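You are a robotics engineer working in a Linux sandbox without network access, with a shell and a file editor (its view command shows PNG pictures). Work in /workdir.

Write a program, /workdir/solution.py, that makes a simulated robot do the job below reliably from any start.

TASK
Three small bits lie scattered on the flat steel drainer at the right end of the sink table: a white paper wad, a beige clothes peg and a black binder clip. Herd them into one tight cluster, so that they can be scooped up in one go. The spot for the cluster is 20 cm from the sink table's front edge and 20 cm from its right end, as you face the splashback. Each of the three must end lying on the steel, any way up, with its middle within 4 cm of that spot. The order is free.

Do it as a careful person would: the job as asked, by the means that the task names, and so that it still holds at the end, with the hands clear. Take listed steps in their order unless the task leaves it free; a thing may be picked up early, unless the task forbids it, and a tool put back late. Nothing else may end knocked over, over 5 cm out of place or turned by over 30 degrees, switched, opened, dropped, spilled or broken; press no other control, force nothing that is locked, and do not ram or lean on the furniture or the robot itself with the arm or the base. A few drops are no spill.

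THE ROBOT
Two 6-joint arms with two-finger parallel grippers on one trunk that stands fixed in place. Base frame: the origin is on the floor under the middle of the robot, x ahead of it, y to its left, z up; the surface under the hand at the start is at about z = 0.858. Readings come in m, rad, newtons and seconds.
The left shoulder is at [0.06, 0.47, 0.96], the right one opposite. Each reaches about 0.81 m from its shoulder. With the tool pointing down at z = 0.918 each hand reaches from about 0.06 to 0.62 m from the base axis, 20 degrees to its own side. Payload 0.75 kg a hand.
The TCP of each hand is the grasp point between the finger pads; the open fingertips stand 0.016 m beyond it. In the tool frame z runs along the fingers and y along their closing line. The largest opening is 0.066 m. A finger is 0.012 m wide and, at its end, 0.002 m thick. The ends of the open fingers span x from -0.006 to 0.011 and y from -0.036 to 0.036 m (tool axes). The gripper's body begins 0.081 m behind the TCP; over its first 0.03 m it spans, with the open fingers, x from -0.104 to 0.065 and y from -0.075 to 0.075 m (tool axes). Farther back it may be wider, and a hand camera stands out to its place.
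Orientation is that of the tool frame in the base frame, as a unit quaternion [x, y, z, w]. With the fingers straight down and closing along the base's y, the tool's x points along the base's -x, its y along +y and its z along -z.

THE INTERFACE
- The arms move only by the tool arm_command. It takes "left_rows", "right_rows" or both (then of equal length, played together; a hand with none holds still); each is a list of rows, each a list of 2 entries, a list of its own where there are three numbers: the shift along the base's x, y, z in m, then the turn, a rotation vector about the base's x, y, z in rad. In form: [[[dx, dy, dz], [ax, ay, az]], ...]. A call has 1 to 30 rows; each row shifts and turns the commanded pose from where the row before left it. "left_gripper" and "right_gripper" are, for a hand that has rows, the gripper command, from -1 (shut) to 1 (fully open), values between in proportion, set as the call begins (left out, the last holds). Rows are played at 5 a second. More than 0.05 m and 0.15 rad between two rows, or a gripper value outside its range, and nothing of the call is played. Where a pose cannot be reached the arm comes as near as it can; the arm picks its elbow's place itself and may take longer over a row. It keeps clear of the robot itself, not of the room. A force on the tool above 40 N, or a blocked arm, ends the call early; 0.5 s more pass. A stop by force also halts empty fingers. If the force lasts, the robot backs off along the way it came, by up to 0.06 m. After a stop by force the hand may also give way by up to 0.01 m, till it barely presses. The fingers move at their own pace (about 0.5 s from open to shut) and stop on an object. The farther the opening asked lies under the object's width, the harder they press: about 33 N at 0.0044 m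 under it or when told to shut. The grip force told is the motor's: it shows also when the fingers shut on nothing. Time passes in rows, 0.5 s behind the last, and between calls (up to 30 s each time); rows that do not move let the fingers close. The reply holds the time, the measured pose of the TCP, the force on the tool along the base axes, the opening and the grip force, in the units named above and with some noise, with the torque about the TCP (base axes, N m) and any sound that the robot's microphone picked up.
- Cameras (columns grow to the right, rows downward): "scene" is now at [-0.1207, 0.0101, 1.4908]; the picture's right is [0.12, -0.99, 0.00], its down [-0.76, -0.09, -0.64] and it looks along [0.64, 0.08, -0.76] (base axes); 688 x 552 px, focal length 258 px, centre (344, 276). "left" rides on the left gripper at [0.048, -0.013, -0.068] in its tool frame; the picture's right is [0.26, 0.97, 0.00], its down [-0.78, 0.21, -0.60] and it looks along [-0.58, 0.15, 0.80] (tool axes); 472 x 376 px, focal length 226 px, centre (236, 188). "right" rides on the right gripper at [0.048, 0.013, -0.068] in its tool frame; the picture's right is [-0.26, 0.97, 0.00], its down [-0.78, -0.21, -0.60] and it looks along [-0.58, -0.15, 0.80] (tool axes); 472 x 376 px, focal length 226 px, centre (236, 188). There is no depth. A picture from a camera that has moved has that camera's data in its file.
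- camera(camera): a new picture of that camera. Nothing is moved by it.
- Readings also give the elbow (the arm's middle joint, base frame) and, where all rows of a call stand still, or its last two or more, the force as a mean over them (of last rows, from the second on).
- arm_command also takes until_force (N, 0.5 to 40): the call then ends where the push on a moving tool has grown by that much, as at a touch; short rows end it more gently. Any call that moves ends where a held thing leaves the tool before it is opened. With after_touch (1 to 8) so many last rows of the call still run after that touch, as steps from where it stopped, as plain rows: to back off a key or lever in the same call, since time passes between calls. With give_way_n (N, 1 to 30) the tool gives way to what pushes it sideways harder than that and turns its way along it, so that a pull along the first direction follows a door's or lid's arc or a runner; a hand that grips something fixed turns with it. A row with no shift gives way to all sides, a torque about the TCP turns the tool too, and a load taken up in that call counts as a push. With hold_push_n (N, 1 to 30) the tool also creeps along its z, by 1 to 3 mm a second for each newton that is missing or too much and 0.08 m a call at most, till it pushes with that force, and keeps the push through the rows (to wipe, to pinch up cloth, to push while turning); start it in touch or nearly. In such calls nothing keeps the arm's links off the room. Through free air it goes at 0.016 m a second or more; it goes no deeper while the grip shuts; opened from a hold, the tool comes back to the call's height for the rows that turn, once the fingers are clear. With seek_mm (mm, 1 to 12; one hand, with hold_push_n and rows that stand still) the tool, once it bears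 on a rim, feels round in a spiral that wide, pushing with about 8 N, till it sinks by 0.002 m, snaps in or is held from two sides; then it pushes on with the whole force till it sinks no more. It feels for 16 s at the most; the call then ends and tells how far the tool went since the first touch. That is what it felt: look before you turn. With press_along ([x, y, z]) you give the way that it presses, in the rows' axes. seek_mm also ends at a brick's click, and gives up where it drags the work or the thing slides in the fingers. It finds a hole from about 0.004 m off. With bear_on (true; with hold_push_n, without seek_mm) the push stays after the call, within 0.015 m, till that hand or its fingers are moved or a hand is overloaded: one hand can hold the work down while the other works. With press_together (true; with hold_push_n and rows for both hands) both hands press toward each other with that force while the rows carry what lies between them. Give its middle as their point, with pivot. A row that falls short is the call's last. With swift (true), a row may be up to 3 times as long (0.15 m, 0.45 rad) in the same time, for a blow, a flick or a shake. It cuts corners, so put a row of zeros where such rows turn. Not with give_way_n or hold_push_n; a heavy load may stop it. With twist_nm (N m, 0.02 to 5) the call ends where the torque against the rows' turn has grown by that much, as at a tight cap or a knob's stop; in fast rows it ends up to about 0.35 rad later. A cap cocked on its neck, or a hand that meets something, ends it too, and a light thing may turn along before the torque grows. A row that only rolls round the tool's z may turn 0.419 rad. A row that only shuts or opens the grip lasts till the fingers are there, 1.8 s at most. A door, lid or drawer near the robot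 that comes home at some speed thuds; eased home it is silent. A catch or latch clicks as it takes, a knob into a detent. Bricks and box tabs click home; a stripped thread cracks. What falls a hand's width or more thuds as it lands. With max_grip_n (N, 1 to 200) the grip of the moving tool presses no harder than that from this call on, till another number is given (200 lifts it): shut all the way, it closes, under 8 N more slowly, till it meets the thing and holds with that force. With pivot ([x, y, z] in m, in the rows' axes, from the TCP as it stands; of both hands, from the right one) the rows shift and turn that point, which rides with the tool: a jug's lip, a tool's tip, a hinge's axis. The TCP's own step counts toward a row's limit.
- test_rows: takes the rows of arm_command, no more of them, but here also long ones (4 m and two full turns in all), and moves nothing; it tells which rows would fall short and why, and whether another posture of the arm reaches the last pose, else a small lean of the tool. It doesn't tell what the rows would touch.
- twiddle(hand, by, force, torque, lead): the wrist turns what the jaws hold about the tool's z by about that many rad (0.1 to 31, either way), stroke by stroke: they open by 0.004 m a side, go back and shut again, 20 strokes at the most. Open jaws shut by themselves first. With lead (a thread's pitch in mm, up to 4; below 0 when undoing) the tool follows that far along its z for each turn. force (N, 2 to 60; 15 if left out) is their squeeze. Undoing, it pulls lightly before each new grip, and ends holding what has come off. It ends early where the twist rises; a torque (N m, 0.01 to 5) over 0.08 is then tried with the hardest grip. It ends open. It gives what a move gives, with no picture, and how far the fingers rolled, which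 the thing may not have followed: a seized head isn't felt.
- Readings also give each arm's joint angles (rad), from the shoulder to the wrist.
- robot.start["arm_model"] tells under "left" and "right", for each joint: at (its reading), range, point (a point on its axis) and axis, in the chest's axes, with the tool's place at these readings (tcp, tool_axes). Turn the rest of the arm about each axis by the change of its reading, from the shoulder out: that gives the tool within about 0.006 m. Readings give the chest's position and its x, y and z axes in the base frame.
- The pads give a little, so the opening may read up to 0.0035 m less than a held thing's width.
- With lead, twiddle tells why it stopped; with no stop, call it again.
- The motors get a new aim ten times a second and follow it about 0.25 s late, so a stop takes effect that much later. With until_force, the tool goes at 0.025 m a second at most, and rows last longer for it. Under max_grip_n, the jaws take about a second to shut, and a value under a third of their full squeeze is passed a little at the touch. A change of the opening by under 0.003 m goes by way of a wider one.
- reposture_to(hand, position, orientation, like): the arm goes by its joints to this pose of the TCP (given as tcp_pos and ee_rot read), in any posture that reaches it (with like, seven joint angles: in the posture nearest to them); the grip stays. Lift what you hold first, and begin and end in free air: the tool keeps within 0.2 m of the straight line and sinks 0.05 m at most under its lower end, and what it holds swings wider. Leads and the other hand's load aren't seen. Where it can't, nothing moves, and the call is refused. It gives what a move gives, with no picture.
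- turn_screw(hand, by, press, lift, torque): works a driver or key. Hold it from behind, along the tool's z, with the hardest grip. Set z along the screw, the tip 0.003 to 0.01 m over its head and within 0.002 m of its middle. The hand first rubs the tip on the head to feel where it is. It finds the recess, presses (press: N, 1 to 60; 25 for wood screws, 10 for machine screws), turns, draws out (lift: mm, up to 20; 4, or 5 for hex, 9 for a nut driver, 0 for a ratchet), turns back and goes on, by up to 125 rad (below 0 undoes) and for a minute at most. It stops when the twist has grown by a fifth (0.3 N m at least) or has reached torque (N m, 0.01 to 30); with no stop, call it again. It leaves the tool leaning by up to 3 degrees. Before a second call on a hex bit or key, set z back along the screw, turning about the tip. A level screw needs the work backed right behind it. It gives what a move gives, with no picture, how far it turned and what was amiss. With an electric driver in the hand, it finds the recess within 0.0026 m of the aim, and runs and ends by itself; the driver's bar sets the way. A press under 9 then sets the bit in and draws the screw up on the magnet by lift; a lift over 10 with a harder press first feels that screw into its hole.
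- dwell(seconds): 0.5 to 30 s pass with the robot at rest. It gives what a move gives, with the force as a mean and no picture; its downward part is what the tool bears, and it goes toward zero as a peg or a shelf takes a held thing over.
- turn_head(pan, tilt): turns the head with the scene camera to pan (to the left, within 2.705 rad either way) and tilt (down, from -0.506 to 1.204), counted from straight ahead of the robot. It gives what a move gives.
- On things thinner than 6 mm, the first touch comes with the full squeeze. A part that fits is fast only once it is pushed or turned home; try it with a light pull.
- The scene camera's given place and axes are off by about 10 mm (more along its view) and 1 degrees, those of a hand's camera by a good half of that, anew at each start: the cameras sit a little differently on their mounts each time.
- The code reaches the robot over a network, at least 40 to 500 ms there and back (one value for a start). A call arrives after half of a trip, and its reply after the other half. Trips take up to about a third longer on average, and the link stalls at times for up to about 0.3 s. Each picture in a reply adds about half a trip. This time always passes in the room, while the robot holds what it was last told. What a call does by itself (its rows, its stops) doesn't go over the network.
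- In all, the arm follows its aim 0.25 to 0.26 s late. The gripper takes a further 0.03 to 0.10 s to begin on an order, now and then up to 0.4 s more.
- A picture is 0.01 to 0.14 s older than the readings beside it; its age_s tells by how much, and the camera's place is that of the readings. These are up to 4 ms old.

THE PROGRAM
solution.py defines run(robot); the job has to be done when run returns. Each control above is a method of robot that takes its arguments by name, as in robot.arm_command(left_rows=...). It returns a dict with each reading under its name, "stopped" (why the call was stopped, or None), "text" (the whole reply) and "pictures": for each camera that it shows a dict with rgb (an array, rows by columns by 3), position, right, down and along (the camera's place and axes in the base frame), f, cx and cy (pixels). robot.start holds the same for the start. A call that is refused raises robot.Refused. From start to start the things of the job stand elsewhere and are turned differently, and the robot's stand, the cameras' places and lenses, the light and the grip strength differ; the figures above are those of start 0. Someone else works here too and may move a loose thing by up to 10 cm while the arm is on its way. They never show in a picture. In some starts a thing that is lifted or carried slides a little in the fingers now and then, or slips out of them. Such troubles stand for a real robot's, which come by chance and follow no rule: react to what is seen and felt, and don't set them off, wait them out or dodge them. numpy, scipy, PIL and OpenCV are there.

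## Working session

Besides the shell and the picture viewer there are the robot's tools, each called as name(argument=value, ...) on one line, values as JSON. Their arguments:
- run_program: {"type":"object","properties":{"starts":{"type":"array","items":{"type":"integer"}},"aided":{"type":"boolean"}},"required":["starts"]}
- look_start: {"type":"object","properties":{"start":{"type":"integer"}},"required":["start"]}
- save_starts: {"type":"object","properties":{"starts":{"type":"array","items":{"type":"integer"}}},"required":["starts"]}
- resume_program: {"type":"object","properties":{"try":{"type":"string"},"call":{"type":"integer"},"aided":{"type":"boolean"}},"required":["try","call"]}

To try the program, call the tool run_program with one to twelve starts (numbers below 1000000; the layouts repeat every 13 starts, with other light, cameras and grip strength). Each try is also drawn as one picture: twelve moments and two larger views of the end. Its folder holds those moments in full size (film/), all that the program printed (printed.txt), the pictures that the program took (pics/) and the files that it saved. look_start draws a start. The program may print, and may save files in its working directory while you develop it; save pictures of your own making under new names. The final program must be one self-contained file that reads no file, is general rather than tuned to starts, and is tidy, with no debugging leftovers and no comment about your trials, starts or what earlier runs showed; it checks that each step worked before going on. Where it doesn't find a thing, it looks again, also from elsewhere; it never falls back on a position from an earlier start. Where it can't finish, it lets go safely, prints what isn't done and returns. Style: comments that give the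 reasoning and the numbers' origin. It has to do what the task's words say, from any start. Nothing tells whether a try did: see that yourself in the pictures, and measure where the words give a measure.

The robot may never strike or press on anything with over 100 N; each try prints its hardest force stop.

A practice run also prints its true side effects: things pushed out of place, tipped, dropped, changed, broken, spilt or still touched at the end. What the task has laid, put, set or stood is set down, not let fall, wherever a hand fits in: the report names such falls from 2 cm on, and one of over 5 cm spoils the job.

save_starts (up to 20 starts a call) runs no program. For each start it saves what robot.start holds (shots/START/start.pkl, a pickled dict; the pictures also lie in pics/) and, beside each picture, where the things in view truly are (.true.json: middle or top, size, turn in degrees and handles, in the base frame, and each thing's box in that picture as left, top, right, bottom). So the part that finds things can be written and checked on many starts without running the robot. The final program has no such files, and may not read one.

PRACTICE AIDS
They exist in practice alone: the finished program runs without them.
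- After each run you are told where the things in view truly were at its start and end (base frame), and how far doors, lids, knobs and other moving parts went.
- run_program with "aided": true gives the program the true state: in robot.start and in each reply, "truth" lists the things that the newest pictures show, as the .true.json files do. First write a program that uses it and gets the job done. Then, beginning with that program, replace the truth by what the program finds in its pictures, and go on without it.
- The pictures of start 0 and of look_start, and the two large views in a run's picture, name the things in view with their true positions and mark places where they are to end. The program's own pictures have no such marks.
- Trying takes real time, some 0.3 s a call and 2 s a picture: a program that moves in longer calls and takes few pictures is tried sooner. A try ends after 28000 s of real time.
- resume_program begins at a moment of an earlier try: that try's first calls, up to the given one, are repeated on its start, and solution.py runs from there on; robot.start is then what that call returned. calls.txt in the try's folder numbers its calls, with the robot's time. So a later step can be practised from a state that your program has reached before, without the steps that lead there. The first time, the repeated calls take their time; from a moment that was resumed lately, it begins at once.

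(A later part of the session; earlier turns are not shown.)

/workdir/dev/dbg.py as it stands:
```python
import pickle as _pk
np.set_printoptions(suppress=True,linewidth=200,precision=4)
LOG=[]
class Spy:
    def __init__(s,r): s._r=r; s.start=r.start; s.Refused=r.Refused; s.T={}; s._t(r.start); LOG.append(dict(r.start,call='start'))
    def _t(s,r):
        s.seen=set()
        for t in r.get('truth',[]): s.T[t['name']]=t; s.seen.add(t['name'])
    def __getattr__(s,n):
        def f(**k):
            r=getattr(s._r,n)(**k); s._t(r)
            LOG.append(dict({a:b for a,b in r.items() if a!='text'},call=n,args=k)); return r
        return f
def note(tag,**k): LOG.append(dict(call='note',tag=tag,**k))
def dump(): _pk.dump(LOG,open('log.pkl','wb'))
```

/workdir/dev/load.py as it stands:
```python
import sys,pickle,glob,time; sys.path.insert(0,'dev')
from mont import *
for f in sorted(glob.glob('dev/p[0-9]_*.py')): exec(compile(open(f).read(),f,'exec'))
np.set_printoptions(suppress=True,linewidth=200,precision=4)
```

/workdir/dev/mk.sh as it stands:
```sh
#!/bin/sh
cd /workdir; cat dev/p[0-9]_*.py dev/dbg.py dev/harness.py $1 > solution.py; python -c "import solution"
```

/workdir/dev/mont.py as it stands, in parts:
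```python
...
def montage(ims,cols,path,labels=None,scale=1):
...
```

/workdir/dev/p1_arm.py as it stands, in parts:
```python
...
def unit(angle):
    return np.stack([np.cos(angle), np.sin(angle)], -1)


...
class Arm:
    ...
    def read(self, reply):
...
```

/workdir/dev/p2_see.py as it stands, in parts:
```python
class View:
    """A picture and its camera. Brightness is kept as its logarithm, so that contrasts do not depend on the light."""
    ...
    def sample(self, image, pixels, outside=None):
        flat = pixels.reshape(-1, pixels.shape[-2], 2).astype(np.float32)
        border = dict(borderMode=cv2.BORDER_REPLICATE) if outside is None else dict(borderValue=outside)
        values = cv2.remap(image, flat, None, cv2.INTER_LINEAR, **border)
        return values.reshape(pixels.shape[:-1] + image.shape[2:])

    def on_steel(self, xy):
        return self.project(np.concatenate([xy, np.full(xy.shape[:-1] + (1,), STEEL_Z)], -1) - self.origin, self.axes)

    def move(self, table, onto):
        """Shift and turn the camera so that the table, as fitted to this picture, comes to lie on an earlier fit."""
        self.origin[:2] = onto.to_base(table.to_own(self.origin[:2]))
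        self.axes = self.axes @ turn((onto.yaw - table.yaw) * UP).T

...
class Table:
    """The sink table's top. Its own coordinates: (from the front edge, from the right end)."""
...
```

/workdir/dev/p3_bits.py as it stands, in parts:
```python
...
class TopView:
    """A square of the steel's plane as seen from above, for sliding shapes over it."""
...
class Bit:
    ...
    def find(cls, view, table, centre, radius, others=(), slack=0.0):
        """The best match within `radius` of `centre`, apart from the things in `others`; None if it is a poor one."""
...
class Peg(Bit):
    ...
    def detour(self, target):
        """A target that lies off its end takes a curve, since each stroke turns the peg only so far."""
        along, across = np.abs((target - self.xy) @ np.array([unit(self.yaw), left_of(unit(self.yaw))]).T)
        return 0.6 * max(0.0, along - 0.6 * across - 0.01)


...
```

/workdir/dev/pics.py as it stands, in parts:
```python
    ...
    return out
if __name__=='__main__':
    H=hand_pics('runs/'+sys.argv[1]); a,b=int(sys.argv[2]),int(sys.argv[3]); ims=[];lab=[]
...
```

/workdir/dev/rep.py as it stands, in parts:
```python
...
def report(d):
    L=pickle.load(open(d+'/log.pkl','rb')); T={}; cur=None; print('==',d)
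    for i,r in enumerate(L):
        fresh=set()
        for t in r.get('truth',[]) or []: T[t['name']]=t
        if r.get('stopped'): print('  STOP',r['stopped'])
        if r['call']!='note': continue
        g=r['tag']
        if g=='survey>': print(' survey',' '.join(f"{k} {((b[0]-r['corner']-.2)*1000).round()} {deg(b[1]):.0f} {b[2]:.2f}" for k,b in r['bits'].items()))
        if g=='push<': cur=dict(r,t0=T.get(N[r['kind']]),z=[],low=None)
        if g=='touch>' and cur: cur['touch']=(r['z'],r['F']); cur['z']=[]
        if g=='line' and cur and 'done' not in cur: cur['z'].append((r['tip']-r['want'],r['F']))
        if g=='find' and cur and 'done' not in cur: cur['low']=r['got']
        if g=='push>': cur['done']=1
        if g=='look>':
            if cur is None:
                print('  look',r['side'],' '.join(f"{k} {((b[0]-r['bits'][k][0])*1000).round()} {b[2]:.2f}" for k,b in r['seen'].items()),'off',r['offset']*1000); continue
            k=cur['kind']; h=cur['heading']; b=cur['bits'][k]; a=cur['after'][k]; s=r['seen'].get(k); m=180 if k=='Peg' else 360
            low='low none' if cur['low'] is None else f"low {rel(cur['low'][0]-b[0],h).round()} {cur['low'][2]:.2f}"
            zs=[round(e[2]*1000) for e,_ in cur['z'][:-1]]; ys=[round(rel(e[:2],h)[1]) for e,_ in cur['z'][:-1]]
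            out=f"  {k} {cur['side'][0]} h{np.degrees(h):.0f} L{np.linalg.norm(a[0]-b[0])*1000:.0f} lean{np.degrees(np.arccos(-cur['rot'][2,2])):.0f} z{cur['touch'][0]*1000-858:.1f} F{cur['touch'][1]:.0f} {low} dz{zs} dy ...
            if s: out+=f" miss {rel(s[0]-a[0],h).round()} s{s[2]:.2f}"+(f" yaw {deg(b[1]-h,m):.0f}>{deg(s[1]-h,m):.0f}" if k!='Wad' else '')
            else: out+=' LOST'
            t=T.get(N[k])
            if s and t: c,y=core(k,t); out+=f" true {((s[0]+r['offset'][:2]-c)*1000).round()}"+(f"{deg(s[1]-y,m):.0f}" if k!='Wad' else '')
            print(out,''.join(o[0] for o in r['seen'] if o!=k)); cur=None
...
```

```bash
cd /workdir; sed -i 's/return 0.6 \* max(0.0, along - 0.6 \* across - 0.01)/return min(0.6 * max(0.0, along - 0.6 * across - 0.01), 0.02)/' dev/p3_bits.py; time OMP_NUM_THREADS=1 python dev/t11.py 140; dev/mk.sh; sed -i "s/r\['offset'\]\[:2\]/r['offset']/" dev/rep.py
```

```text
maxd [ 22.  27. 216.] strokes [ 8. 10. 18.]
98 [ 0.4  -0.07] peg [0.526 0.098] 13 clip [ 0.265 -0.046] 126: Cr340/82 Cr340/62 Pl265/12 Pl85/11 Pl85/7 Pl260/8 Pl85/8 Wr10/82 Wr5/46 [216, 15, 16]
137 [ 0.45 -0.02] peg [0.556 0.061] 77 clip [0.379 0.111] 171: Pl180/82 Pl205/55 Pl235/43 Pl275/20 Pl310/27 Pr345/29 Pr25/24 Cl305/82 Cl315/38 Cl200/10 Cl145/10 Wr10/82 Wr350/42 Wr35/22 [17, 35, 8]
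103 [0.45 0.03] peg [0.419 0.169] 126 clip [0.343 0.165] 266: Pl250/83 Pl280/83 Pl315/21 Pl345/20 Pl180/8 Cl310/82 Cl330/70 Cl245/22 Wl10/82 Wl10/46 [37, 5, 19]
132 [ 0.4  -0.02] peg [0.35  0.168] 107 clip [0.249 0.192] 73: Pl235/82 Pl270/79 Pl305/76 Pl340/43 Pr20/26 Pr50/16 Cl305/82 Cl300/82 Cl295/82 Cl255/14 Cl305/10 Wr10/82 Wr15/46 [27, 13, 19]
80 [ 0.4  -0.02] peg [0.477 0.023] 7 clip [0.323 0.144] 81: Pr240/69 Pr210/43 Pr60/31 Pr215/17 Pr55/13 Cl290/82 Cl305/82 Cl230/26 Wr10/82 Wr15/42 [29, 28, 23]
51 [0.45 0.03] peg [0.387 0.182] 73 clip [0.448 0.089] 148: Cl275/70 Pl305/82 Pl265/53 Pl280/10 Wl10/82 Wl355/46 Wl45/22 [31, 13, 3]
60 [ 0.4  -0.02] peg [0.532 0.169] 71 clip [0.271 0.17 ] 7: Cl295/82 Cl295/82 Cl300/66 Pl305/40 Pl155/68 Pl305/77 Pl155/75 Pl195/80 Pl230/80 Pl260/69 Pl35/25 Pl5/19 Pl345/15 Pl305/18 Cr205/22 Wr10/82 Wr35/58 Wr310/14 [2, 19, 13]
67 [0.45 0.03] peg [0.449 0.089] 92 clip [0.316 0.197] 155: Pl325/46 Pl175/44 Pl320/27 Cl310/82 Cl310/82 Cl310/46 Wl10/82 Wl10/54 [29, 24, 6]
real	1m38.560s
user	3m12.124s
sys	0m0.355s
```

run_program(starts=[26,28,30,31,32,33,34,35,36,37,38], aided=true)

```text
start 26: the program ran to its end; ended at 293 s after 162 calls; force stops 0; side effects: none; picture: runs/008_start26/film.png
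truly, at the start (base frame, m): paper wad middle [0.257, -0.042, 0.862], turned -108.0 degrees; drainer top [0.54, -0.02, 0.858], turned -90.0 degrees; clothes peg middle [0.426, 0.067, 0.863], turned 160.0 degrees; binder clip middle [0.231, 0.218, 0.866], turned 31.0 degrees
truly, at the end (base frame, m): drainer top [0.54, -0.02, 0.858], turned -90.0 degrees; clothes peg middle [0.412, -0.036, 0.863], turned -176.0 degrees; binder clip middle [0.399, -0.003, 0.866], turned 5.0 degrees; roller brush middle [0.435, 0.429, 0.712], turned to 0.0 degrees (shut 0.0, open 360.0)
truly, parts that move: roller brush turns from 0 (shut) to 360 (open) degrees: 0 at the start, 0 to 0 on the way, 0 at the end

start 28: the program ran to its end; ended at 801 s after 388 calls; force stops 0; side effects: none; picture: runs/008_start28/film.png
truly, at the start (base frame, m): paper wad middle [0.307, -0.042, 0.862], turned -108.0 degrees; drainer top [0.59, -0.02, 0.858], turned -90.0 degrees; clothes peg middle [0.516, 0.095, 0.863], turned 137.0 degrees; binder clip middle [0.271, 0.13, 0.866], turned 27.0 degrees
truly, at the end (base frame, m): paper wad middle [0.444, -0.023, 0.862], turned -5.0 degrees; drainer top [0.59, -0.02, 0.858], turned -90.0 degrees; clothes peg middle [0.455, -0.032, 0.863], turned -143.0 degrees; binder clip middle [0.442, 0.009, 0.866], turned -8.0 degrees
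truly, parts that move: roller brush turns from 0 (shut) to 360 (open) degrees: 0 at the start, 0 to 0 on the way, 0 at the end

start 30: the program ran to its end; ended at 391 s after 189 calls; force stops 0; side effects: none; picture: runs/008_start30/film.png
truly, at the start (base frame, m): paper wad middle [0.257, -0.042, 0.862], turned -108.0 degrees; drainer top [0.54, -0.02, 0.858], turned -90.0 degrees; clothes peg middle [0.423, 0.138, 0.863], turned -81.0 degrees; binder clip middle [0.327, 0.11, 0.866], turned 105.0 degrees
truly, at the end (base frame, m): paper wad middle [0.39, -0.013, 0.862], turned -101.0 degrees; drainer top [0.54, -0.02, 0.858], turned -90.0 degrees; clothes peg middle [0.399, -0.023, 0.863], turned 56.0 degrees; binder clip middle [0.413, -0.041, 0.866], turned 138.0 degrees; roller brush middle [0.435, 0.429, 0.712], turned to 0.0 degrees (shut 0.0, open 360.0)
truly, parts that move: roller brush turns from 0 (shut) to 360 (open) degrees: 0 at the start, 0 to 0 on the way, 0 at the end

start 31: the program ran to its end; ended at 325 s after 172 calls; force stops 0; side effects: none; picture: runs/008_start31/film.png
truly, at the start (base frame, m): paper wad middle [0.257, -0.042, 0.862], turned -108.0 degrees; drainer top [0.54, -0.02, 0.858], turned -90.0 degrees; clothes peg middle [0.493, 0.088, 0.863], turned 152.0 degrees; binder clip middle [0.243, 0.089, 0.866], turned 125.0 degrees; roller brush middle [0.435, 0.429, 0.712], turned to 0.0 degrees (shut 0.0, open 360.0)
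truly, at the end (base frame, m): paper wad middle [0.384, -0.018, 0.862], turned -90.0 degrees; drainer top [0.54, -0.02, 0.858], turned -90.0 degrees; clothes peg middle [0.414, -0.026, 0.863], turned -168.0 degrees; binder clip middle [0.414, 0.0, 0.866], turned 132.0 degrees; roller brush middle [0.435, 0.429, 0.712], turned to 0.0 degrees (shut 0.0, open 360.0)
truly, parts that move: roller brush turns from 0 (shut) to 360 (open) degrees: 0 at the start, 0 to 0 on the way, 0 at the end

start 32: the program ran to its end; ended at 263 s after 132 calls; force stops 0; side effects: none; picture: runs/008_start32/film.png
truly, at the start (base frame, m): drainer top [0.54, -0.02, 0.858], turned -90.0 degrees; clothes peg middle [0.468, 0.157, 0.863], turned 110.0 degrees; binder clip middle [0.317, 0.049, 0.866], turned 120.0 degrees; roller brush middle [0.435, 0.429, 0.712], turned to 0.0 degrees (shut 0.0, open 360.0)
truly, at the end (base frame, m): paper wad middle [0.394, -0.029, 0.862], turned -72.0 degrees; drainer top [0.54, -0.02, 0.858], turned -90.0 degrees; clothes peg middle [0.393, 0.001, 0.863], turned 174.0 degrees; binder clip middle [0.406, -0.037, 0.866], turned 132.0 degrees; roller brush middle [0.435, 0.429, 0.712], turned to 0.0 degrees (shut 0.0, open 360.0)
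truly, parts that move: roller brush turns from 0 (shut) to 360 (open) degrees: 0 at the start, 0 to 0 on the way, 0 at the end

start 33: the program ran to its end; ended at 466 s after 244 calls; force stops 0; side effects: none; picture: runs/008_start33/film.png
truly, at the start (base frame, m): paper wad middle [0.257, -0.092, 0.862], turned -108.0 degrees; drainer top [0.54, -0.07, 0.858], turned -90.0 degrees; clothes peg middle [0.299, 0.113, 0.863], turned 134.0 degrees; binder clip middle [0.227, 0.134, 0.866], turned -36.0 degrees
truly, at the end (base frame, m): paper wad middle [0.38, -0.075, 0.862], turned -75.0 degrees; drainer top [0.54, -0.07, 0.858], turned -90.0 degrees; clothes peg middle [0.405, -0.078, 0.864], turned -143.0 degrees; binder clip middle [0.395, -0.041, 0.866], turned 13.0 degrees; roller brush middle [0.435, 0.379, 0.712], turned to 0.0 degrees (shut 0.0, open 360.0)
truly, parts that move: roller brush turns from 0 (shut) to 360 (open) degrees: 0 at the start, 0 to 0 on the way, 0 at the end

start 34: the program ran to its end; ended at 273 s after 128 calls; force stops 0; side effects: none; picture: runs/008_start34/film.png
truly, at the start (base frame, m): drainer top [0.54, -0.02, 0.858], turned -90.0 degrees; clothes peg middle [0.311, 0.017, 0.863], turned -162.0 degrees; binder clip middle [0.228, 0.154, 0.866], turned 94.0 degrees; roller brush middle [0.435, 0.429, 0.712], turned to 0.0 degrees (shut 0.0, open 360.0)
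truly, at the end (base frame, m): paper wad middle [0.394, -0.032, 0.862], turned -79.0 degrees; drainer top [0.54, -0.02, 0.858], turned -90.0 degrees; clothes peg middle [0.41, -0.046, 0.863], turned -99.0 degrees; binder clip middle [0.396, 0.001, 0.866], turned 123.0 degrees; roller brush middle [0.435, 0.429, 0.712], turned to 0.0 degrees (shut 0.0, open 360.0)
truly, parts that move: roller brush turns from 0 (shut) to 360 (open) degrees: 0 at the start, 0 to 0 on the way, 0 at the end

start 35: the program ran to its end; ended at 443 s after 213 calls; force stops 0; side effects: none; picture: runs/008_start35/film.png
truly, at the start (base frame, m): paper wad middle [0.307, 0.008, 0.862], turned -108.0 degrees; drainer top [0.59, 0.03, 0.858], turned -90.0 degrees; clothes peg middle [0.523, 0.105, 0.863], turned 52.0 degrees; binder clip middle [0.39, 0.1, 0.866], turned -104.0 degrees
truly, at the end (base frame, m): paper wad middle [0.431, 0.03, 0.862], turned -92.0 degrees; drainer top [0.59, 0.03, 0.858], turned -90.0 degrees; clothes peg middle [0.479, 0.043, 0.863], turned -13.0 degrees; binder clip middle [0.463, 0.023, 0.866], turned -102.0 degrees
truly, parts that move: roller brush turns from 0 (shut) to 360 (open) degrees: 0 at the start, 0 to 0 on the way, 0 at the end

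start 36: the program ran to its end; ended at 735 s after 400 calls; force stops 0; side effects: none; picture: runs/008_start36/film.png
truly, at the start (base frame, m): drainer top [0.54, -0.02, 0.858], turned -90.0 degrees; clothes peg middle [0.456, 0.159, 0.863], turned 136.0 degrees; binder clip middle [0.332, 0.15, 0.866], turned 24.0 degrees; roller brush middle [0.435, 0.429, 0.712], turned to 0.0 degrees (shut 0.0, open 360.0); degreaser spray bottle middle [0.859, 0.354, 1.017], turned -90.0 degrees; suede spray bottle middle [0.868, 0.26, 1.017], turned -90.0 degrees
truly, at the end (base frame, m): paper wad middle [0.385, -0.041, 0.862], turned -104.0 degrees; drainer top [0.54, -0.02, 0.858], turned -90.0 degrees; clothes peg middle [0.415, -0.032, 0.863], turned 169.0 degrees; binder clip middle [0.402, 0.007, 0.866], turned -11.0 degrees; roller brush middle [0.435, 0.429, 0.712], turned to 0.0 degrees (shut 0.0, open 360.0)
truly, parts that move: roller brush turns from 0 (shut) to 360 (open) degrees: 0 at the start, 0 to 0 on the way, 0 at the end

start 37: the program ran to its end; ended at 241 s after 126 calls; force stops 0; side effects: none; picture: runs/008_start37/film.png
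truly, at the start (base frame, m): paper wad middle [0.257, -0.092, 0.862], turned -108.0 degrees; drainer top [0.54, -0.07, 0.858], turned -90.0 degrees; clothes peg middle [0.445, 0.077, 0.863], turned 153.0 degrees; binder clip middle [0.299, 0.0, 0.866], turned -61.0 degrees
truly, at the end (base frame, m): drainer top [0.54, -0.07, 0.858], turned -90.0 degrees; clothes peg middle [0.4, -0.044, 0.863], turned 179.0 degrees; binder clip middle [0.396, -0.081, 0.866], turned -29.0 degrees; roller brush middle [0.435, 0.379, 0.712], turned to 0.0 degrees (shut 0.0, open 360.0)
truly, parts that move: roller brush turns from 0 (shut) to 360 (open) degrees: 0 at the start, 0 to 0 on the way, 0 at the end

start 38: the program ran to its end; ended at 479 s after 267 calls; force stops 0; side effects: none; picture: runs/008_start38/film.png
truly, at the start (base frame, m): paper wad middle [0.307, -0.042, 0.862], turned -108.0 degrees; drainer top [0.59, -0.02, 0.858], turned -90.0 degrees; clothes peg middle [0.478, 0.155, 0.863], turned -175.0 degrees; binder clip middle [0.382, 0.172, 0.866], turned 74.0 degrees; roller brush middle [0.485, 0.429, 0.712], turned to 0.0 degrees (shut 0.0, open 360.0)
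truly, at the end (base frame, m): paper wad middle [0.456, -0.044, 0.863], turned -112.0 degrees; drainer top [0.59, -0.02, 0.858], turned -90.0 degrees; clothes peg middle [0.452, -0.023, 0.863], turned -172.0 degrees; binder clip middle [0.437, -0.002, 0.866], turned 95.0 degrees
truly, parts that move: roller brush turns from 0 (shut) to 360 (open) degrees: 0 at the start, 0 to 0 on the way, 0 at the end
```

```bash
cd /workdir; python dev/rep.py 008_start28 008_start36 008_start38 | cut -c1-175
```

```text
== runs/008_start28
 survey Peg [ 64. 114.] 138 0.59 Clip [-171.  134.] 120 0.88 Wad [-144.  -21.] 0 0.61
  look left Peg [  2. -16.] 0.75 off [0. 0.]
 survey Peg [ 62. 114.] 138 0.59 Clip [-172.  135.] 120 0.86 Wad [-144.  -21.] 0 0.61
  Peg l h240 L81 lean20 z8.9 F24 low [0. 3.] 0.77 dz[-1,-1,0,1,2,2,2] dy[0,2,1,-2,2,-1,-1] miss [-4. -1.] s0.76 yaw 78>-76 true [1. 6.]2 
  Peg l h255 L70 lean31 z11.4 F21 low [1. 2.] 0.81 dz[-1,1,0,1,1,-1] dy[-1,1,0,-1,2,-1] miss [-5.  7.] s0.69 yaw 89>-73 true [1. 5.]3 
 survey Peg [ 12. -17.] 2 0.46 Clip [-171.  135.] 120 0.86 Wad [-144.  -21.] 0 0.61
  look right Peg [-1. -7.] 0.63 off [  2. -16.]
  Peg r h270 L11 lean18 z4.2 F16 low [1. 1.] 0.56 dz[1,2,2,-1] dy[1,-1,1,0] miss [1. 1.] s0.61 yaw 88>-88 true [-2. -0.]-2 
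 survey Peg [ 12. -29.] 4 0.49 Clip [-172.  135.] 120 0.86 Wad [-145.  -20.] 0 0.61
  look left Clip [-9. 10.] 0.76 off [  1.5 -23. ]
 survey Peg [ 12. -30.] 4 0.49 Clip [-171.  135.] 120 0.85 Wad [-144.  -21.] 0 0.61
  Clip l h320 L82 lean0 z2.3 F28 low none dz[1,0,1,-1,1,0,-1,0,1,-3] dy[0,1,-1,0,-1,0,0,0,0,0] miss [-33.   6.] s0.71 yaw 163>150 true [-8.  8.]2 
  look left Clip [ 3. -5.] 0.65 off [ -7.5 -13. ]
  Clip l h320 L82 lean0 z2.7 F23 low [-4.  7.] 0.55 dz[-1,-1,1,0,0,0,-1] dy[0,-1,2,0,-1,1,0] miss [-31.   9.] s0.76 yaw 153>127 true [-5.  7.]4 
  look left Clip [ 1. -5.] 0.75 off [ -7.5 -13. ]
  Clip l h310 L82 lean9 z2.3 F18 low [-2.  8.] 0.86 dz[0,0,0,0,-1,1,-1] dy[2,-1,0,2,-1,0,1] miss [-11.  14.] s0.72 yaw 133>137 true [-3.  8.]2 
  Clip l h295 L42 lean15 z3.7 F18 low [-2.  6.] 0.53 dz[-1,0,-1,2,1] dy[0,-1,0,1,0] miss [-25.   3.] s0.78 yaw 152>152 true [-2. 10.]3 P
  look left Clip [1. 0.] 0.76 off [ -7.5 -13. ]
  Clip l h290 L30 lean17 z4.0 F14 low [-2.  5.] 0.48 dz[0,1,0,0,0] dy[0,0,1,0,-2] miss [-20.  -1.] s0.74 yaw 157>154 true [-1.  8.]0 P
  look left Peg [2. 0.] 0.56 Clip [1. 1.] 0.79 off [ -7.5 -13. ]
  Clip l h290 L22 lean17 z3.8 F20 low [-2.  4.] 0.47 dz[-1,1,-1,0,-1] dy[-1,1,0,1,-1] miss [-16.  -1.] s0.77 yaw 157>157 true [-1. 10.]3 P
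  Clip l h300 L14 lean17 z3.6 F20 low [-2.  4.] 0.59 dz[-1,0,-1,1] dy[1,0,-1,1] miss [-14.  -0.] s0.75 yaw 147>147 true [-1.  9.]3 P
  Clip l h300 L14 lean17 z3.6 F18 low [-1.  5.] 0.61 dz[0,0,0,0] dy[1,-1,-1,0] miss [-14.   0.] s0.76 yaw 147>147 true [-1.  9.]3 P
  Clip l h290 L14 lean17 z4.0 F16 low [-2.  4.] 0.50 dz[1,2,-1,-1] dy[1,0,1,-1] miss [-14.   0.] s0.75 yaw 157>157 true [-1.  9.]3 P
  Clip l h290 L14 lean17 z3.8 F14 low [-3.  5.] 0.51 dz[0,-1,-1,0] dy[0,0,1,-1] miss [-14.  -1.] s0.78 yaw 157>157 true [-2.  9.]3 P
  Clip l h300 L14 lean17 z3.6 F18 low [-2.  4.] 0.61 dz[-1,1,0,0] dy[1,-1,0,0] miss [-13.   1.] s0.76 yaw 147>147 true [-1.  9.]3 P
 survey Peg [ 11. -29.] 4 0.48 Clip [-19.  -3.] 87 0.80 Wad [-144.  -20.] 0 0.61
  look right Wad [  8. -12.] 1.06 off [ -7.5 -13. ]
 survey Peg [ 11. -29.] 4 0.48 Clip [-20.  -3.] 87 0.80 Wad [-145.  -20.] 0 0.62
  Wad r h5 L82 lean0 z-1.2 F17 low [ 1. -2.] 0.81 dz[-1,1,0,1,-1,1,0] dy[0,0,0,-1,-1,1,-1] miss [-11.  17.] s0.55 true [-3.  1.] C
  look right Wad [-2. -1.] 0.92 off [  0.  -24.5]
  Wad r h335 L54 lean6 z-0.6 F15 low [0. 0.] 0.60 dz[-2,0,1,0,0,0] dy[-2,1,1,0,-1,1] miss [-6. -2.] s0.68 true [-5.  2.] PC
  Wad r h45 L34 lean12 z-0.5 F11 low [ 0. -4.] 0.66 dz[-1,0,0,1,-1] dy[1,1,-1,0,-1] miss [-6. -5.] s0.90 true [-6. -2.] PC
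 survey Peg [ 12. -29.] 6 0.49 Clip [-14.  12.] 90 0.89 Wad [-10.  -3.] 0 0.44
  look right Peg [ 4. -2.] 0.70 Wad [4. 0.] 0.75 off [  0.  -24.5]
  Peg r h130 L20 lean9 z2.2 F19 low [-2. -3.] 0.65 dz[-1,-2,0,-1,1] dy[0,2,-4,3,-1] miss [ 0. -3.] s0.65 yaw 54>84 true [-0. -3.]-3 C
 survey Peg [  1. -12.] 36 0.63 Clip [-13.  11.] -100 0.82 Wad [-16.  45.] 0 0.52
  look left Peg [ 4. 11.] 0.52 Clip [16.  7.] 0.65 Wad [  4. -36.] 0.44 off [  3.5 -25.5]
 survey Peg [  1. -12.] 36 0.62 Clip [-13.  11.] -100 0.82 Wad [-16.  45.] 0 0.54
 survey Peg [  1. -12.] 36 0.62 Clip [-13.  11.] -100 0.83 Wad [-16.  45.] 0 0.53
  look left Peg [-3.  3.] 0.83 Clip [-5.  6.] 0.75 Wad [ -1. -45.] 0.67 off [  7. -19.]
 survey Peg [  0. -13.] 36 0.63 Clip [-13.  11.] -100 0.83 Wad [-16.  44.] 0 0.52
 survey Peg [  0. -12.] 36 0.62 Clip [-12.  11.] 74 0.82 Wad [-15.  -1.] 0 0.62
  look left Peg [0. 1.] 0.82 Clip [-3.  4.] 0.76 Wad [23. 15.] 0.35 off [  4.5 -16.5]
 survey Peg [  1. -12.] 36 0.62 Clip [-13.  12.] 80 0.82 Wad [-15.  -1.] 0 0.63
 survey Peg [  1. -12.] 36 0.63 Clip [-13.  11.] -103 0.81 Wad [-16.  44.] 0 0.53
  look left Peg [-1. -2.] 0.66 Clip [-3.  2.] 0.74 Wad [ 25. -34.] 0.34 off [  4.5 -12.5]
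 survey Peg [  1. -12.] 36 0.64 Clip [-13.  11.] -100 0.83 Wad [-16.  44.] 0 0.53
 survey Peg [  1. -12.] 36 0.63 Clip [-13.  11.] 80 0.82 Wad [-14.  -2.] 0 0.63
  look left Peg [ 1. -1.] 0.82 Clip [0. 2.] 0.78 Wad [23. 14.] 0.34 off [  3.5 -15. ]
 survey Peg [  1. -12.] 36 0.62 Clip [-13.  11.] 77 0.82 Wad [-15.  -2.] 0 0.62
 survey Peg [  0. -12.] 36 0.62 Clip [-13.  11.] -100 0.82 Wad [-17.  45.] 0 0.54
  look left  off [  4.5 -12.5]
 survey Peg [  1. -12.] 36 0.62 Clip [-13.  11.] -103 0.83 Wad [-16.  45.] 0 0.54
 survey Peg [  0. -12.] 36 0.62 Clip [-13.  11.] -100 0.83 Wad [-16.  32.] 0 0.35
  look left Peg [-1. -5.] 0.78 Clip [-3. -1.] 0.81 Wad [  0. -38.] 0.58 off [  4.5 -12.5]
 survey Peg [  0. -12.] 36 0.61 Clip [-13.  13.] -97 0.87 Wad [-16.  32.] 0 0.35
 survey Peg [ -1. -12.] 36 0.64 Clip [-14.  12.] 80 0.82 Wad [-14.  -1.] 0 0.69
  look left Peg [2. 1.] 0.83 Clip [-1.  4.] 0.75 Wad [23. 15.] 0.34 off [  3.5 -17. ]
 survey Peg [ -0. -11.] 36 0.62 Clip [-14.  12.] 80 0.82 Wad [-14.  -1.] 0 0.69
 survey Peg [ -1. -12.] 36 0.65 Clip [-14.  11.] -103 0.83 Wad [-17.  32.] 0 0.34
== runs/008_start36
 survey Peg [ 49. 184.] 136 0.65 Clip [-67. 158.] 117 0.92 Wad [-144.  -18.] 0 0.58
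  look left Clip [33. 52.] 0.77 off [0. 0.]
 survey Peg [ 48. 184.] 134 0.65 Clip [-147.  199.] 60 0.93 Wad [-144.  -17.] 0 0.58
 survey Peg [ 48. 184.] 136 0.64 Clip [-147.  199.] 60 0.93 Wad [-144.  -17.] 0 0.58
  look left Peg [ 25. -17.] 0.61 off [0. 0.]
 survey Peg [ 48. 184.] 134 0.66 Clip [-147.  199.] 60 0.93 Wad [-144.  -17.] 0 0.58
  Peg l h260 L82 lean2 z-0.1 F17 low [2. 2.] 0.49 dz[-1,0,1,0,0,0,-1,0,0,-2] dy[0,3,-2,0,-1,0,0,1,0,1] miss [-1. -6.] s0.68 yaw 58>-90 true [-0.  3.]1 
  Peg l h260 L82 lean12 z2.2 F17 low [0. 3.] 0.76 dz[0,-1,1,-1,1,-2,1] dy[0,-1,1,0,0,1,0] miss [ 0. -0.] s0.72 yaw -90>-88 true [-1.  3.]2 
  Peg l h255 L32 lean18 z2.3 F16 low [-1.  2.] 0.75 dz[-1,1,1,1,0] dy[-1,0,1,1,0] miss [-4.  1.] s0.70 yaw -83>-81 true [-1.  2.]1 
 survey Peg [12. -4.] 172 0.47 Clip [-147.  199.] 60 0.93 Wad [-144.  -17.] 0 0.57
  look left Clip [-2.  2.] 0.84 off [ 25.  -17.5]
  Clip l h305 L82 lean0 z-0.2 F29 low [-1.  0.] 0.68 dz[-1,1,-1,0,-1,1,-1] dy[1,-1,0,0,2,-2,1] miss [-3.  6.] s0.70 yaw 115>138 true [ 0. -0.]-2 
  Clip l h300 L82 lean0 z-0.3 F23 low [-1.  0.] 0.49 dz[0,0,0,0,-1,-1,0] dy[1,-1,0,0,0,1,-1] miss [-11.  11.] s0.70 yaw 143>156 true [1. 6.]5 
  Clip l h305 L82 lean7 z0.0 F18 low none dz[-2,0,0,0,0,0,-1] dy[-1,0,0,0,0,-1,1] miss [-24.   8.] s0.66 yaw 151>138 true [-1.  5.]0 P
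  look left Peg [-1.  1.] 0.43 Clip [ 0. -1.] 0.82 off [ 23.  -15.5]
  Clip l h285 L30 lean9 z0.4 F13 low none dz[0,1,0,1,1] dy[-1,1,-1,1,1] miss [-21.   2.] s0.75 yaw 161>158 true [-0.  6.]0 P
  look left Peg [-1.  0.] 0.40 Clip [0. 1.] 0.82 off [ 23.  -15.5]
  Clip l h270 L26 lean9 z0.6 F16 low none dz[-1,2,0,1,1] dy[0,-2,1,0,1] miss [-21.   0.] s0.75 yaw 173>173 true [-1.  6.]0 P
  look left Peg [1. 1.] 0.52 Clip [ 1. -1.] 0.84 off [ 23.  -15.5]
  Clip l h270 L18 lean9 z0.5 F16 low none dz[-2,0,1,1] dy[-1,0,0,0] miss [-22.  -0.] s0.72 yaw 173>174 true [-0.  7.]1 P
  look left Peg [1. 0.] 0.43 Clip [-1. -1.] 0.83 off [ 23.  -15.5]
  Clip l h270 L22 lean9 z0.7 F16 low none dz[-1,1,0,0,0] dy[-2,0,1,1,0] miss [-19.   0.] s0.75 yaw 173>173 true [-0.  6.]0 P
  Clip l h270 L18 lean9 z0.4 F17 low none dz[0,-1,1,1] dy[-2,1,-1,1] miss [-17.   1.] s0.78 yaw 173>174 true [-0.  6.]1 P
  Clip l h265 L18 lean9 z0.5 F15 low none dz[-1,1,1,1] dy[0,0,1,-1] miss [-19.  -0.] s0.73 yaw 179>-179 true [-1.  6.]2 P
  Clip l h265 L18 lean9 z0.4 F16 low none dz[-1,0,0,0] dy[0,0,0,0] miss [-7.  2.] s0.87 yaw -179>-179 true [-0.  2.]2 P
  Clip l h250 L10 lean9 z0.6 F16 low none dz[-1,1,1,1] dy[-1,-1,0,1] miss [-7. -1.] s0.81 yaw -164>-166 true [-0.  2.]0 P
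 survey Peg [10. -6.] 172 0.47 Clip [-6. 13.] 87 0.92 Wad [-144.  -17.] 0 0.58
  look right Wad [-12.   4.] 0.78 off [ 23.  -15.5]
 survey Peg [ 9. -6.] 172 0.46 Clip [-6. 13.] 87 0.91 Wad [-144.  -17.] 0 0.57
  Wad r h10 L82 lean0 z-0.3 F19 low [-0. -3.] 0.63 dz[-1,1,-1,-1,0,0,1] dy[-1,1,-1,-3,1,-1,3] miss [-3.  4.] s0.92 true [-8. 10.] 
  Wad r h340 L50 lean0 z0.1 F17 low [ 1. -1.] 0.84 dz[-2,0,0,0,0] dy[-3,-1,1,-1,0] miss [-5. -1.] s0.84 true [-6. 11.] PC
  Wad r h5 L18 lean2 z-0.2 F17 low [-0. -4.] 0.75 dz[-1,-1,0,0] dy[0,1,-2,2] miss [-5. -6.] s0.85 true [-7.  5.] PC
  Wad r h85 L14 lean2 z0.5 F17 low [-5. -2.] 0.87 dz[-1,1,-1,1] dy[1,-2,2,-1] miss [-1. -2.] s0.61 true [-3.  8.] PC
 survey Peg [13.  3.] 162 0.51 Clip [-4. 23.] 80 0.87 Wad [-16.  -4.] 0 0.69
  look left Peg [11. -5.] 0.50 Clip [11. -6.] 0.84 off [ 11.5 -11.5]
 survey Peg [13.  3.] 160 0.52 Clip [-5. 22.] 73 0.87 Wad [-16.  -4.] 0 0.67
  Clip l h260 L14 lean9 z0.5 F15 low none dz[0,-1,1,1] dy[-1,0,1,1] miss [-11.  -0.] s0.79 yaw -180>-180 true [-0.  2.]3 PW
  Clip l h270 L10 lean9 z0.6 F15 low none dz[-2,2,0,0] dy[-2,2,-1,1] miss [-14.   0.] s0.78 yaw 170>167 true [0. 6.]0 PW
  Clip l h265 L14 lean9 z0.5 F15 low none dz[1,-1,0,0] dy[-1,0,0,0] miss [-9.  0.] s0.85 yaw 172>175 true [0. 2.]3 PW
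  Clip l h270 L10 lean9 z0.5 F12 low none dz[1,-1,1,0] dy[-1,0,0,-1] miss [-18.   0.] s0.77 yaw 170>170 true [1. 5.]3 PW
  Clip l h265 L18 lean9 z0.5 F15 low none dz[-1,1,1,0] dy[0,-1,0,1] miss [-19.   1.] s0.76 yaw 175>172 true [0. 6.]0 PW
  Clip l h260 L18 lean9 z0.4 F18 low none dz[-1,1,1,1] dy[-2,0,1,0] miss [-18.   0.] s0.74 yaw 177>177 true [1. 6.]0 PW
  Clip l h265 L18 lean9 z0.5 F16 low none dz[-1,-1,1,0] dy[-1,0,0,2] miss [-20.   0.] s0.75 yaw 172>175 true [1. 6.]3 PW
  Clip l h255 L22 lean9 z0.4 F17 low none dz[-1,0,1,2,2] dy[-1,1,0,2,0] miss [-7.  0.] s0.75 yaw -175>-175 true [-1.  1.]1 PW
 survey Peg [12. -7.] 164 0.47 Clip [-6. 14.] 73 0.92 Wad [-18. -14.] 0 0.72
== runs/008_start38
 survey Peg [ 31. 172.] 4 0.50 Clip [-52. 184.] 147 0.84 Wad [-144.  -21.] 0 0.65
  look left  off [0. 0.]
 survey Peg [ 13. 105.] 2 0.46 Clip [-52. 184.] 147 0.85 Wad [-144.  -20.] 0 0.64
 survey Peg [ 12. 104.] 4 0.46 Clip [-52. 184.] 147 0.83 Wad [-144.  -21.] 0 0.64
  look left Peg [  9. -10.] 0.73 off [0. 0.]
 survey Peg [ 12. 104.] 2 0.46 Clip [-52. 183.] 147 0.83 Wad [-144.  -21.] 0 0.64
  Peg l h260 L82 lean16 z3.7 F18 low [-1.  0.] 0.77 dz[-1,-1,0,0,-1,0,4] dy[0,-2,1,0,-1,-1,2] miss [-4.  0.] s0.72 yaw -76>-88 true [ 1. -1.]3 
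  Peg l h275 L38 lean23 z4.9 F12 low [-1. -1.] 0.72 dz[0,-1,0,1,3] dy[-1,2,-1,1,-1] miss [-4. -2.] s0.69 yaw 77>-85 true [-1. -1.]1 
 survey Peg [-1. -5.] 10 0.53 Clip [-52. 184.] 147 0.84 Wad [-144.  -21.] 0 0.65
  look left Clip [1. 0.] 0.76 off [  9.  -10.5]
  Clip l h290 L82 lean0 z0.7 F21 low [-1. -1.] 0.60 dz[1,-1,0,2,-2,0,0,0,-1,2] dy[-1,-2,1,1,-1,0,0,1,-1,1] miss [-2. -3.] s0.67 yaw -123>-126 true [ 1. -3.]0 
  Clip l h290 L82 lean11 z2.3 F20 low [-2.  1.] 0.55 dz[-1,0,0,0,-1,0,3] dy[-1,1,0,-1,0,0,0] miss [-7. -0.] s0.79 yaw -126>-120 true [ 1. -1.]4 P
  Clip l h275 L22 lean15 z2.8 F17 low none dz[-1,0,0,0,3] dy[-1,1,-1,0,1] miss [-1.  0.] s0.67 yaw -105>-92 true [ 1. -2.]0 P
 survey Peg [-3. -3.] 10 0.53 Clip [-2. 18.] -177 0.86 Wad [-144.  -20.] 0 0.64
  look left Peg [ 2. -6.] 0.61 Clip [ 1. -3.] 0.76 off [  9.5 -10.5]
  Clip l h325 L6 lean17 z3.7 F17 low [-3. -1.] 0.50 dz[-1,0,1,4] dy[1,0,-1,0] miss [-6. -0.] s0.71 yaw -138>-141 true [-1. -3.]1 P
  Clip l h330 L6 lean17 z3.6 F17 low none dz[-1,-1,0,3] dy[2,1,-2,-1] miss [-6.  0.] s0.72 yaw -146>-146 true [-1. -3.]1 P
  Clip l h330 L6 lean17 z3.6 F15 low none dz[1,-1,0,4] dy[1,-1,0,-1] miss [-6. -0.] s0.72 yaw -146>-143 true [-1. -2.]3 P
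  Clip l h340 L6 lean17 z3.9 F17 low none dz[-1,0,-1,4] dy[1,-1,1,0] miss [-6. -1.] s0.70 yaw -153>-153 true [-1. -3.]3 P
  Clip l h345 L6 lean16 z4.3 F19 low none dz[0,-1,0,4] dy[1,-1,1,0] miss [-6.  1.] s0.75 yaw -158>-158 true [-1. -2.]3 P
  Clip l h335 L6 lean17 z3.4 F18 low none dz[-1,-1,1,3] dy[2,-1,0,0] miss [-5. -1.] s0.70 yaw -148>-148 true [-1. -3.]3 P
  Clip l h350 L6 lean16 z4.5 F19 low none dz[-1,0,-1,3] dy[2,-1,1,-1] miss [-6.  1.] s0.75 yaw -163>-163 true [-1. -2.]3 P
  Clip l h345 L6 lean16 z4.0 F17 low none dz[-1,1,0,4] dy[3,-2,0,0] miss [-6.  0.] s0.76 yaw -158>-158 true [-1. -2.]3 P
  Clip l h340 L6 lean17 z3.6 F19 low none dz[-1,-1,0,4] dy[1,1,-1,-1] miss [-5. -1.] s0.68 yaw -153>-153 true [-2. -2.]2 P
 survey Peg [-3. -4.] 10 0.53 Clip [-1. 17.] -177 0.86 Wad [-144.  -20.] 0 0.65
  look right Wad [ 7. -3.] 0.79 off [ 10.5 -15. ]
  Wad r h5 L82 lean2 z-3.7 F19 low [-1.  1.] 0.66 dz[-2,0,1,-1,0,-1,2] dy[0,-2,1,0,-1,0,1] miss [-39. -10.] s0.65 true [10. -1.] 
  look right Wad [-2. -2.] 0.79 off [ 17. -18.]
  Wad r h0 L82 lean6 z-3.8 F11 low [-4. -0.] 0.42 dz[-1,0,-1,1,-1,1,0] dy[-1,0,-1,0,0,0,2] miss [-3.  5.] s0.80 true [ 6. -2.] PC
  Wad r h10 L26 lean11 z-3.1 F19 low [-3.  3.] 0.75 dz[-2,-1,1,-1,2] dy[0,0,1,-2,2] miss [-4. -1.] s0.82 true [3. 0.] PC
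 survey Peg [-3. -4.] 10 0.52 Clip [-1. 17.] -177 0.87 Wad [  4. -24.] 0 0.58
```

```bash
cd /workdir; python dev/pics.py 008_start28 36 61
```

```text
56
```

View /workdir/pics/v.png

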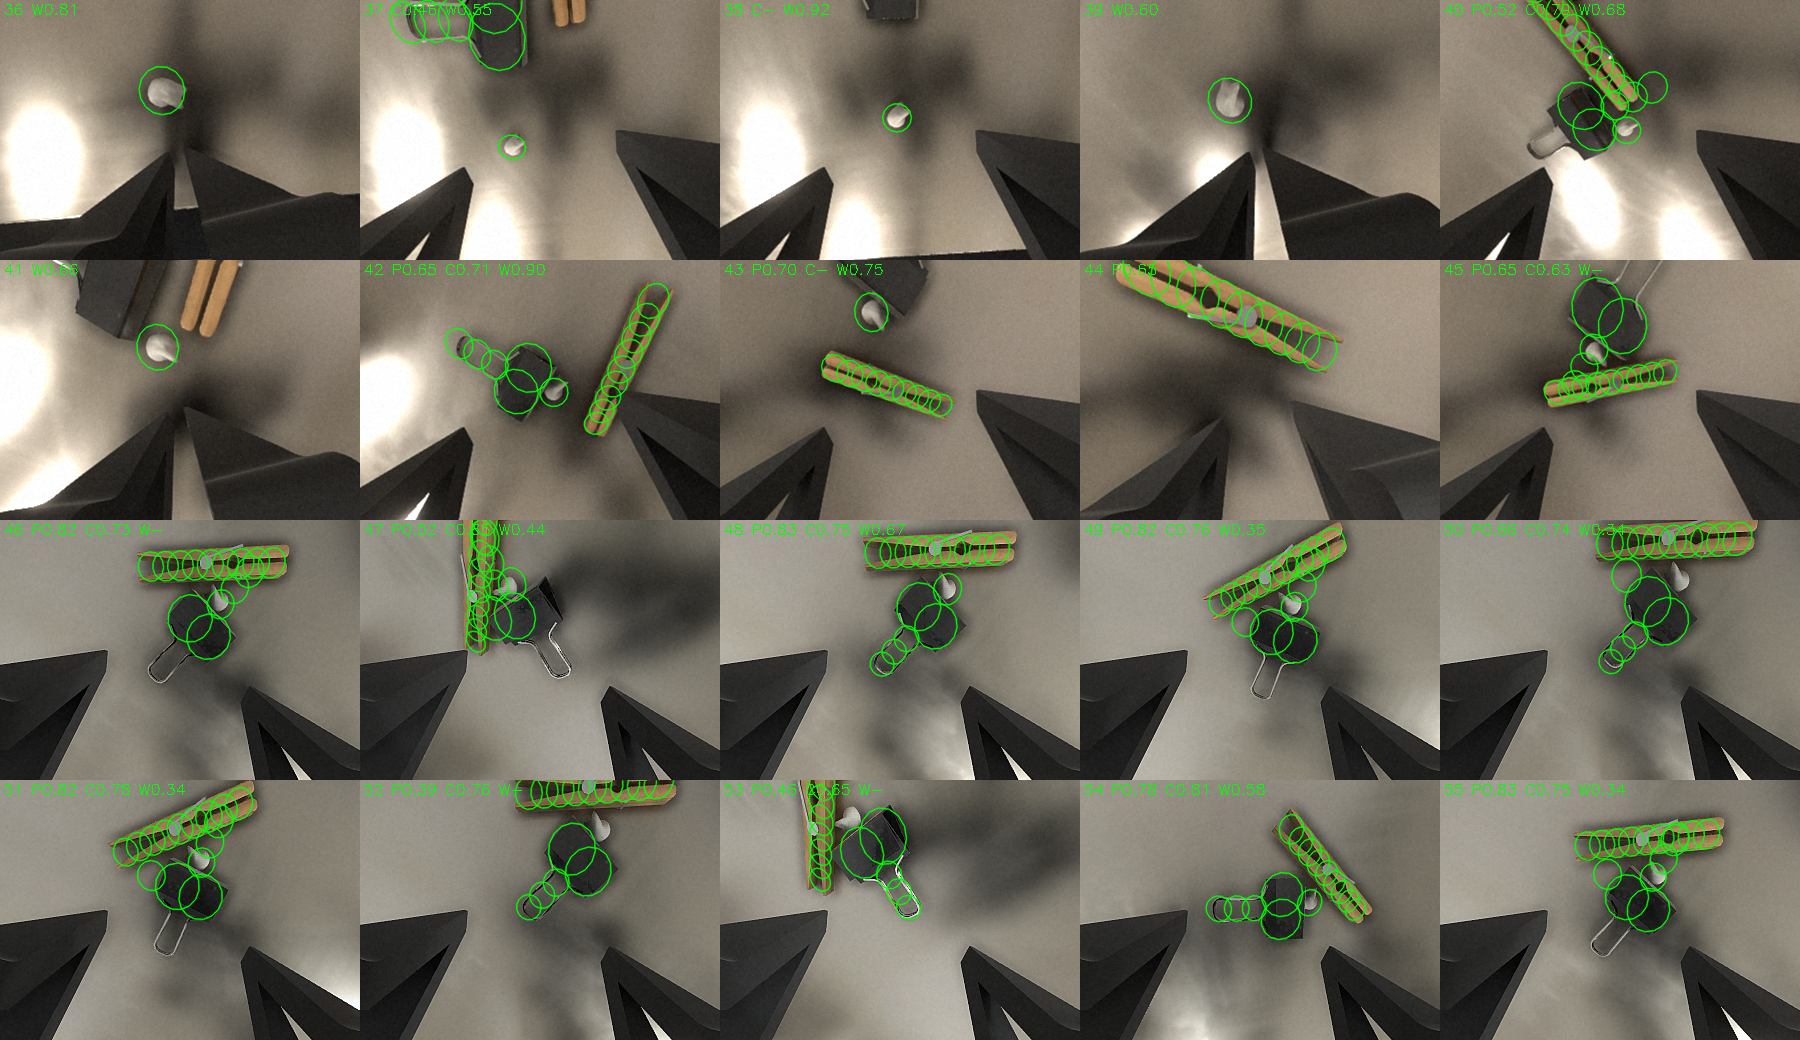

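```bash
cd /workdir; cat > dev/mkset.py <<'E'
exec(open('dev/pics.py').read().split("if __name__")[0])
NM={'clothes peg':Peg,'binder clip':Clip,'paper wad':Wad}
out=[]
for d in sorted(sum([glob.glob('runs/'+a) for a in sys.argv[1:]],[])):
    L=pickle.load(open(d+'/log.pkl','rb')); T={}; last=None
    for i,r in enumerate(L):
        if r['call']!='camera' or 'truth' not in r: continue
        tr={t['name']:t for t in r['truth']}; T.update(tr)
        B={}
        for n,k in NM.items():
            if n in tr:
                y=np.radians(tr[n]['yaw']+(90 if k is Clip else 0)); B[k.__name__]=(np.array(tr[n]['centre'][:2])-k.MIDDLE*unit(y),y)
        cam,p=list(r['pictures'].items())[0]; e=dict(run=d[5:],i=i,cam=cam,p=p,B=B,corner=np.array(T['drainer']['top'][:2])-[.34,.2])
        if cam!='scene':
            n=L[i+1]; e.update(origin=n['origin']+np.append(n['offset'][:2],0),hidden=np.packbits(n['hidden']),tip=n['tip'],width=n['width'])
        else:
            key=str({k:v[0].round(3) for k,v in B.items()})
            if key==last: continue
            last=key
        out.append(e)
pickle.dump(out,open('pics/set.pkl','wb')); print(len(out),sum(e['cam']=='scene' for e in out))
E
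python dev/mkset.py '007_*' '008_*'
cat > dev/t12.py <<'E'
exec(open('dev/pics.py').read().split("if __name__")[0])
S=pickle.load(open('pics/set.pkl','rb'))
def view_of(e):
    v=View(e['p']); T=Table(e['corner'],0.)
    if e['cam']=='scene':
        t=Table.find(v); v.move(t,T)
    else: v.origin=e['origin'].copy(); v.hidden=np.unpackbits(e['hidden']).reshape(376,472).astype(np.float32)
    return v,T
def crowded(e):
    B=e['B']; return 'Clip' in B and any(np.linalg.norm(B[k][0]-B['Clip'][0])<.05 for k in B if k!='Clip')
if __name__=='__main__':
    ims=[];lab=[]
    for e in [e for e in S if e['cam']=='scene' and crowded(e)][::2][:18]:
        v,T=view_of(e); top=TopView(v,e['B']['Clip'][0],.06,.0005)
        ims.append(np.clip(np.exp(v.sample(v.log,v.on_steel(top.places)))*1.3-8,0,255).astype(np.uint8)[::-1,::-1]); lab.append(e['run'][-2:]+' %.0f'%np.degrees(e['B']['Clip'][1]))
    montage(ims,6,'pics/v.png',lab)
E
python dev/t12.py
```

```text
470 68
```

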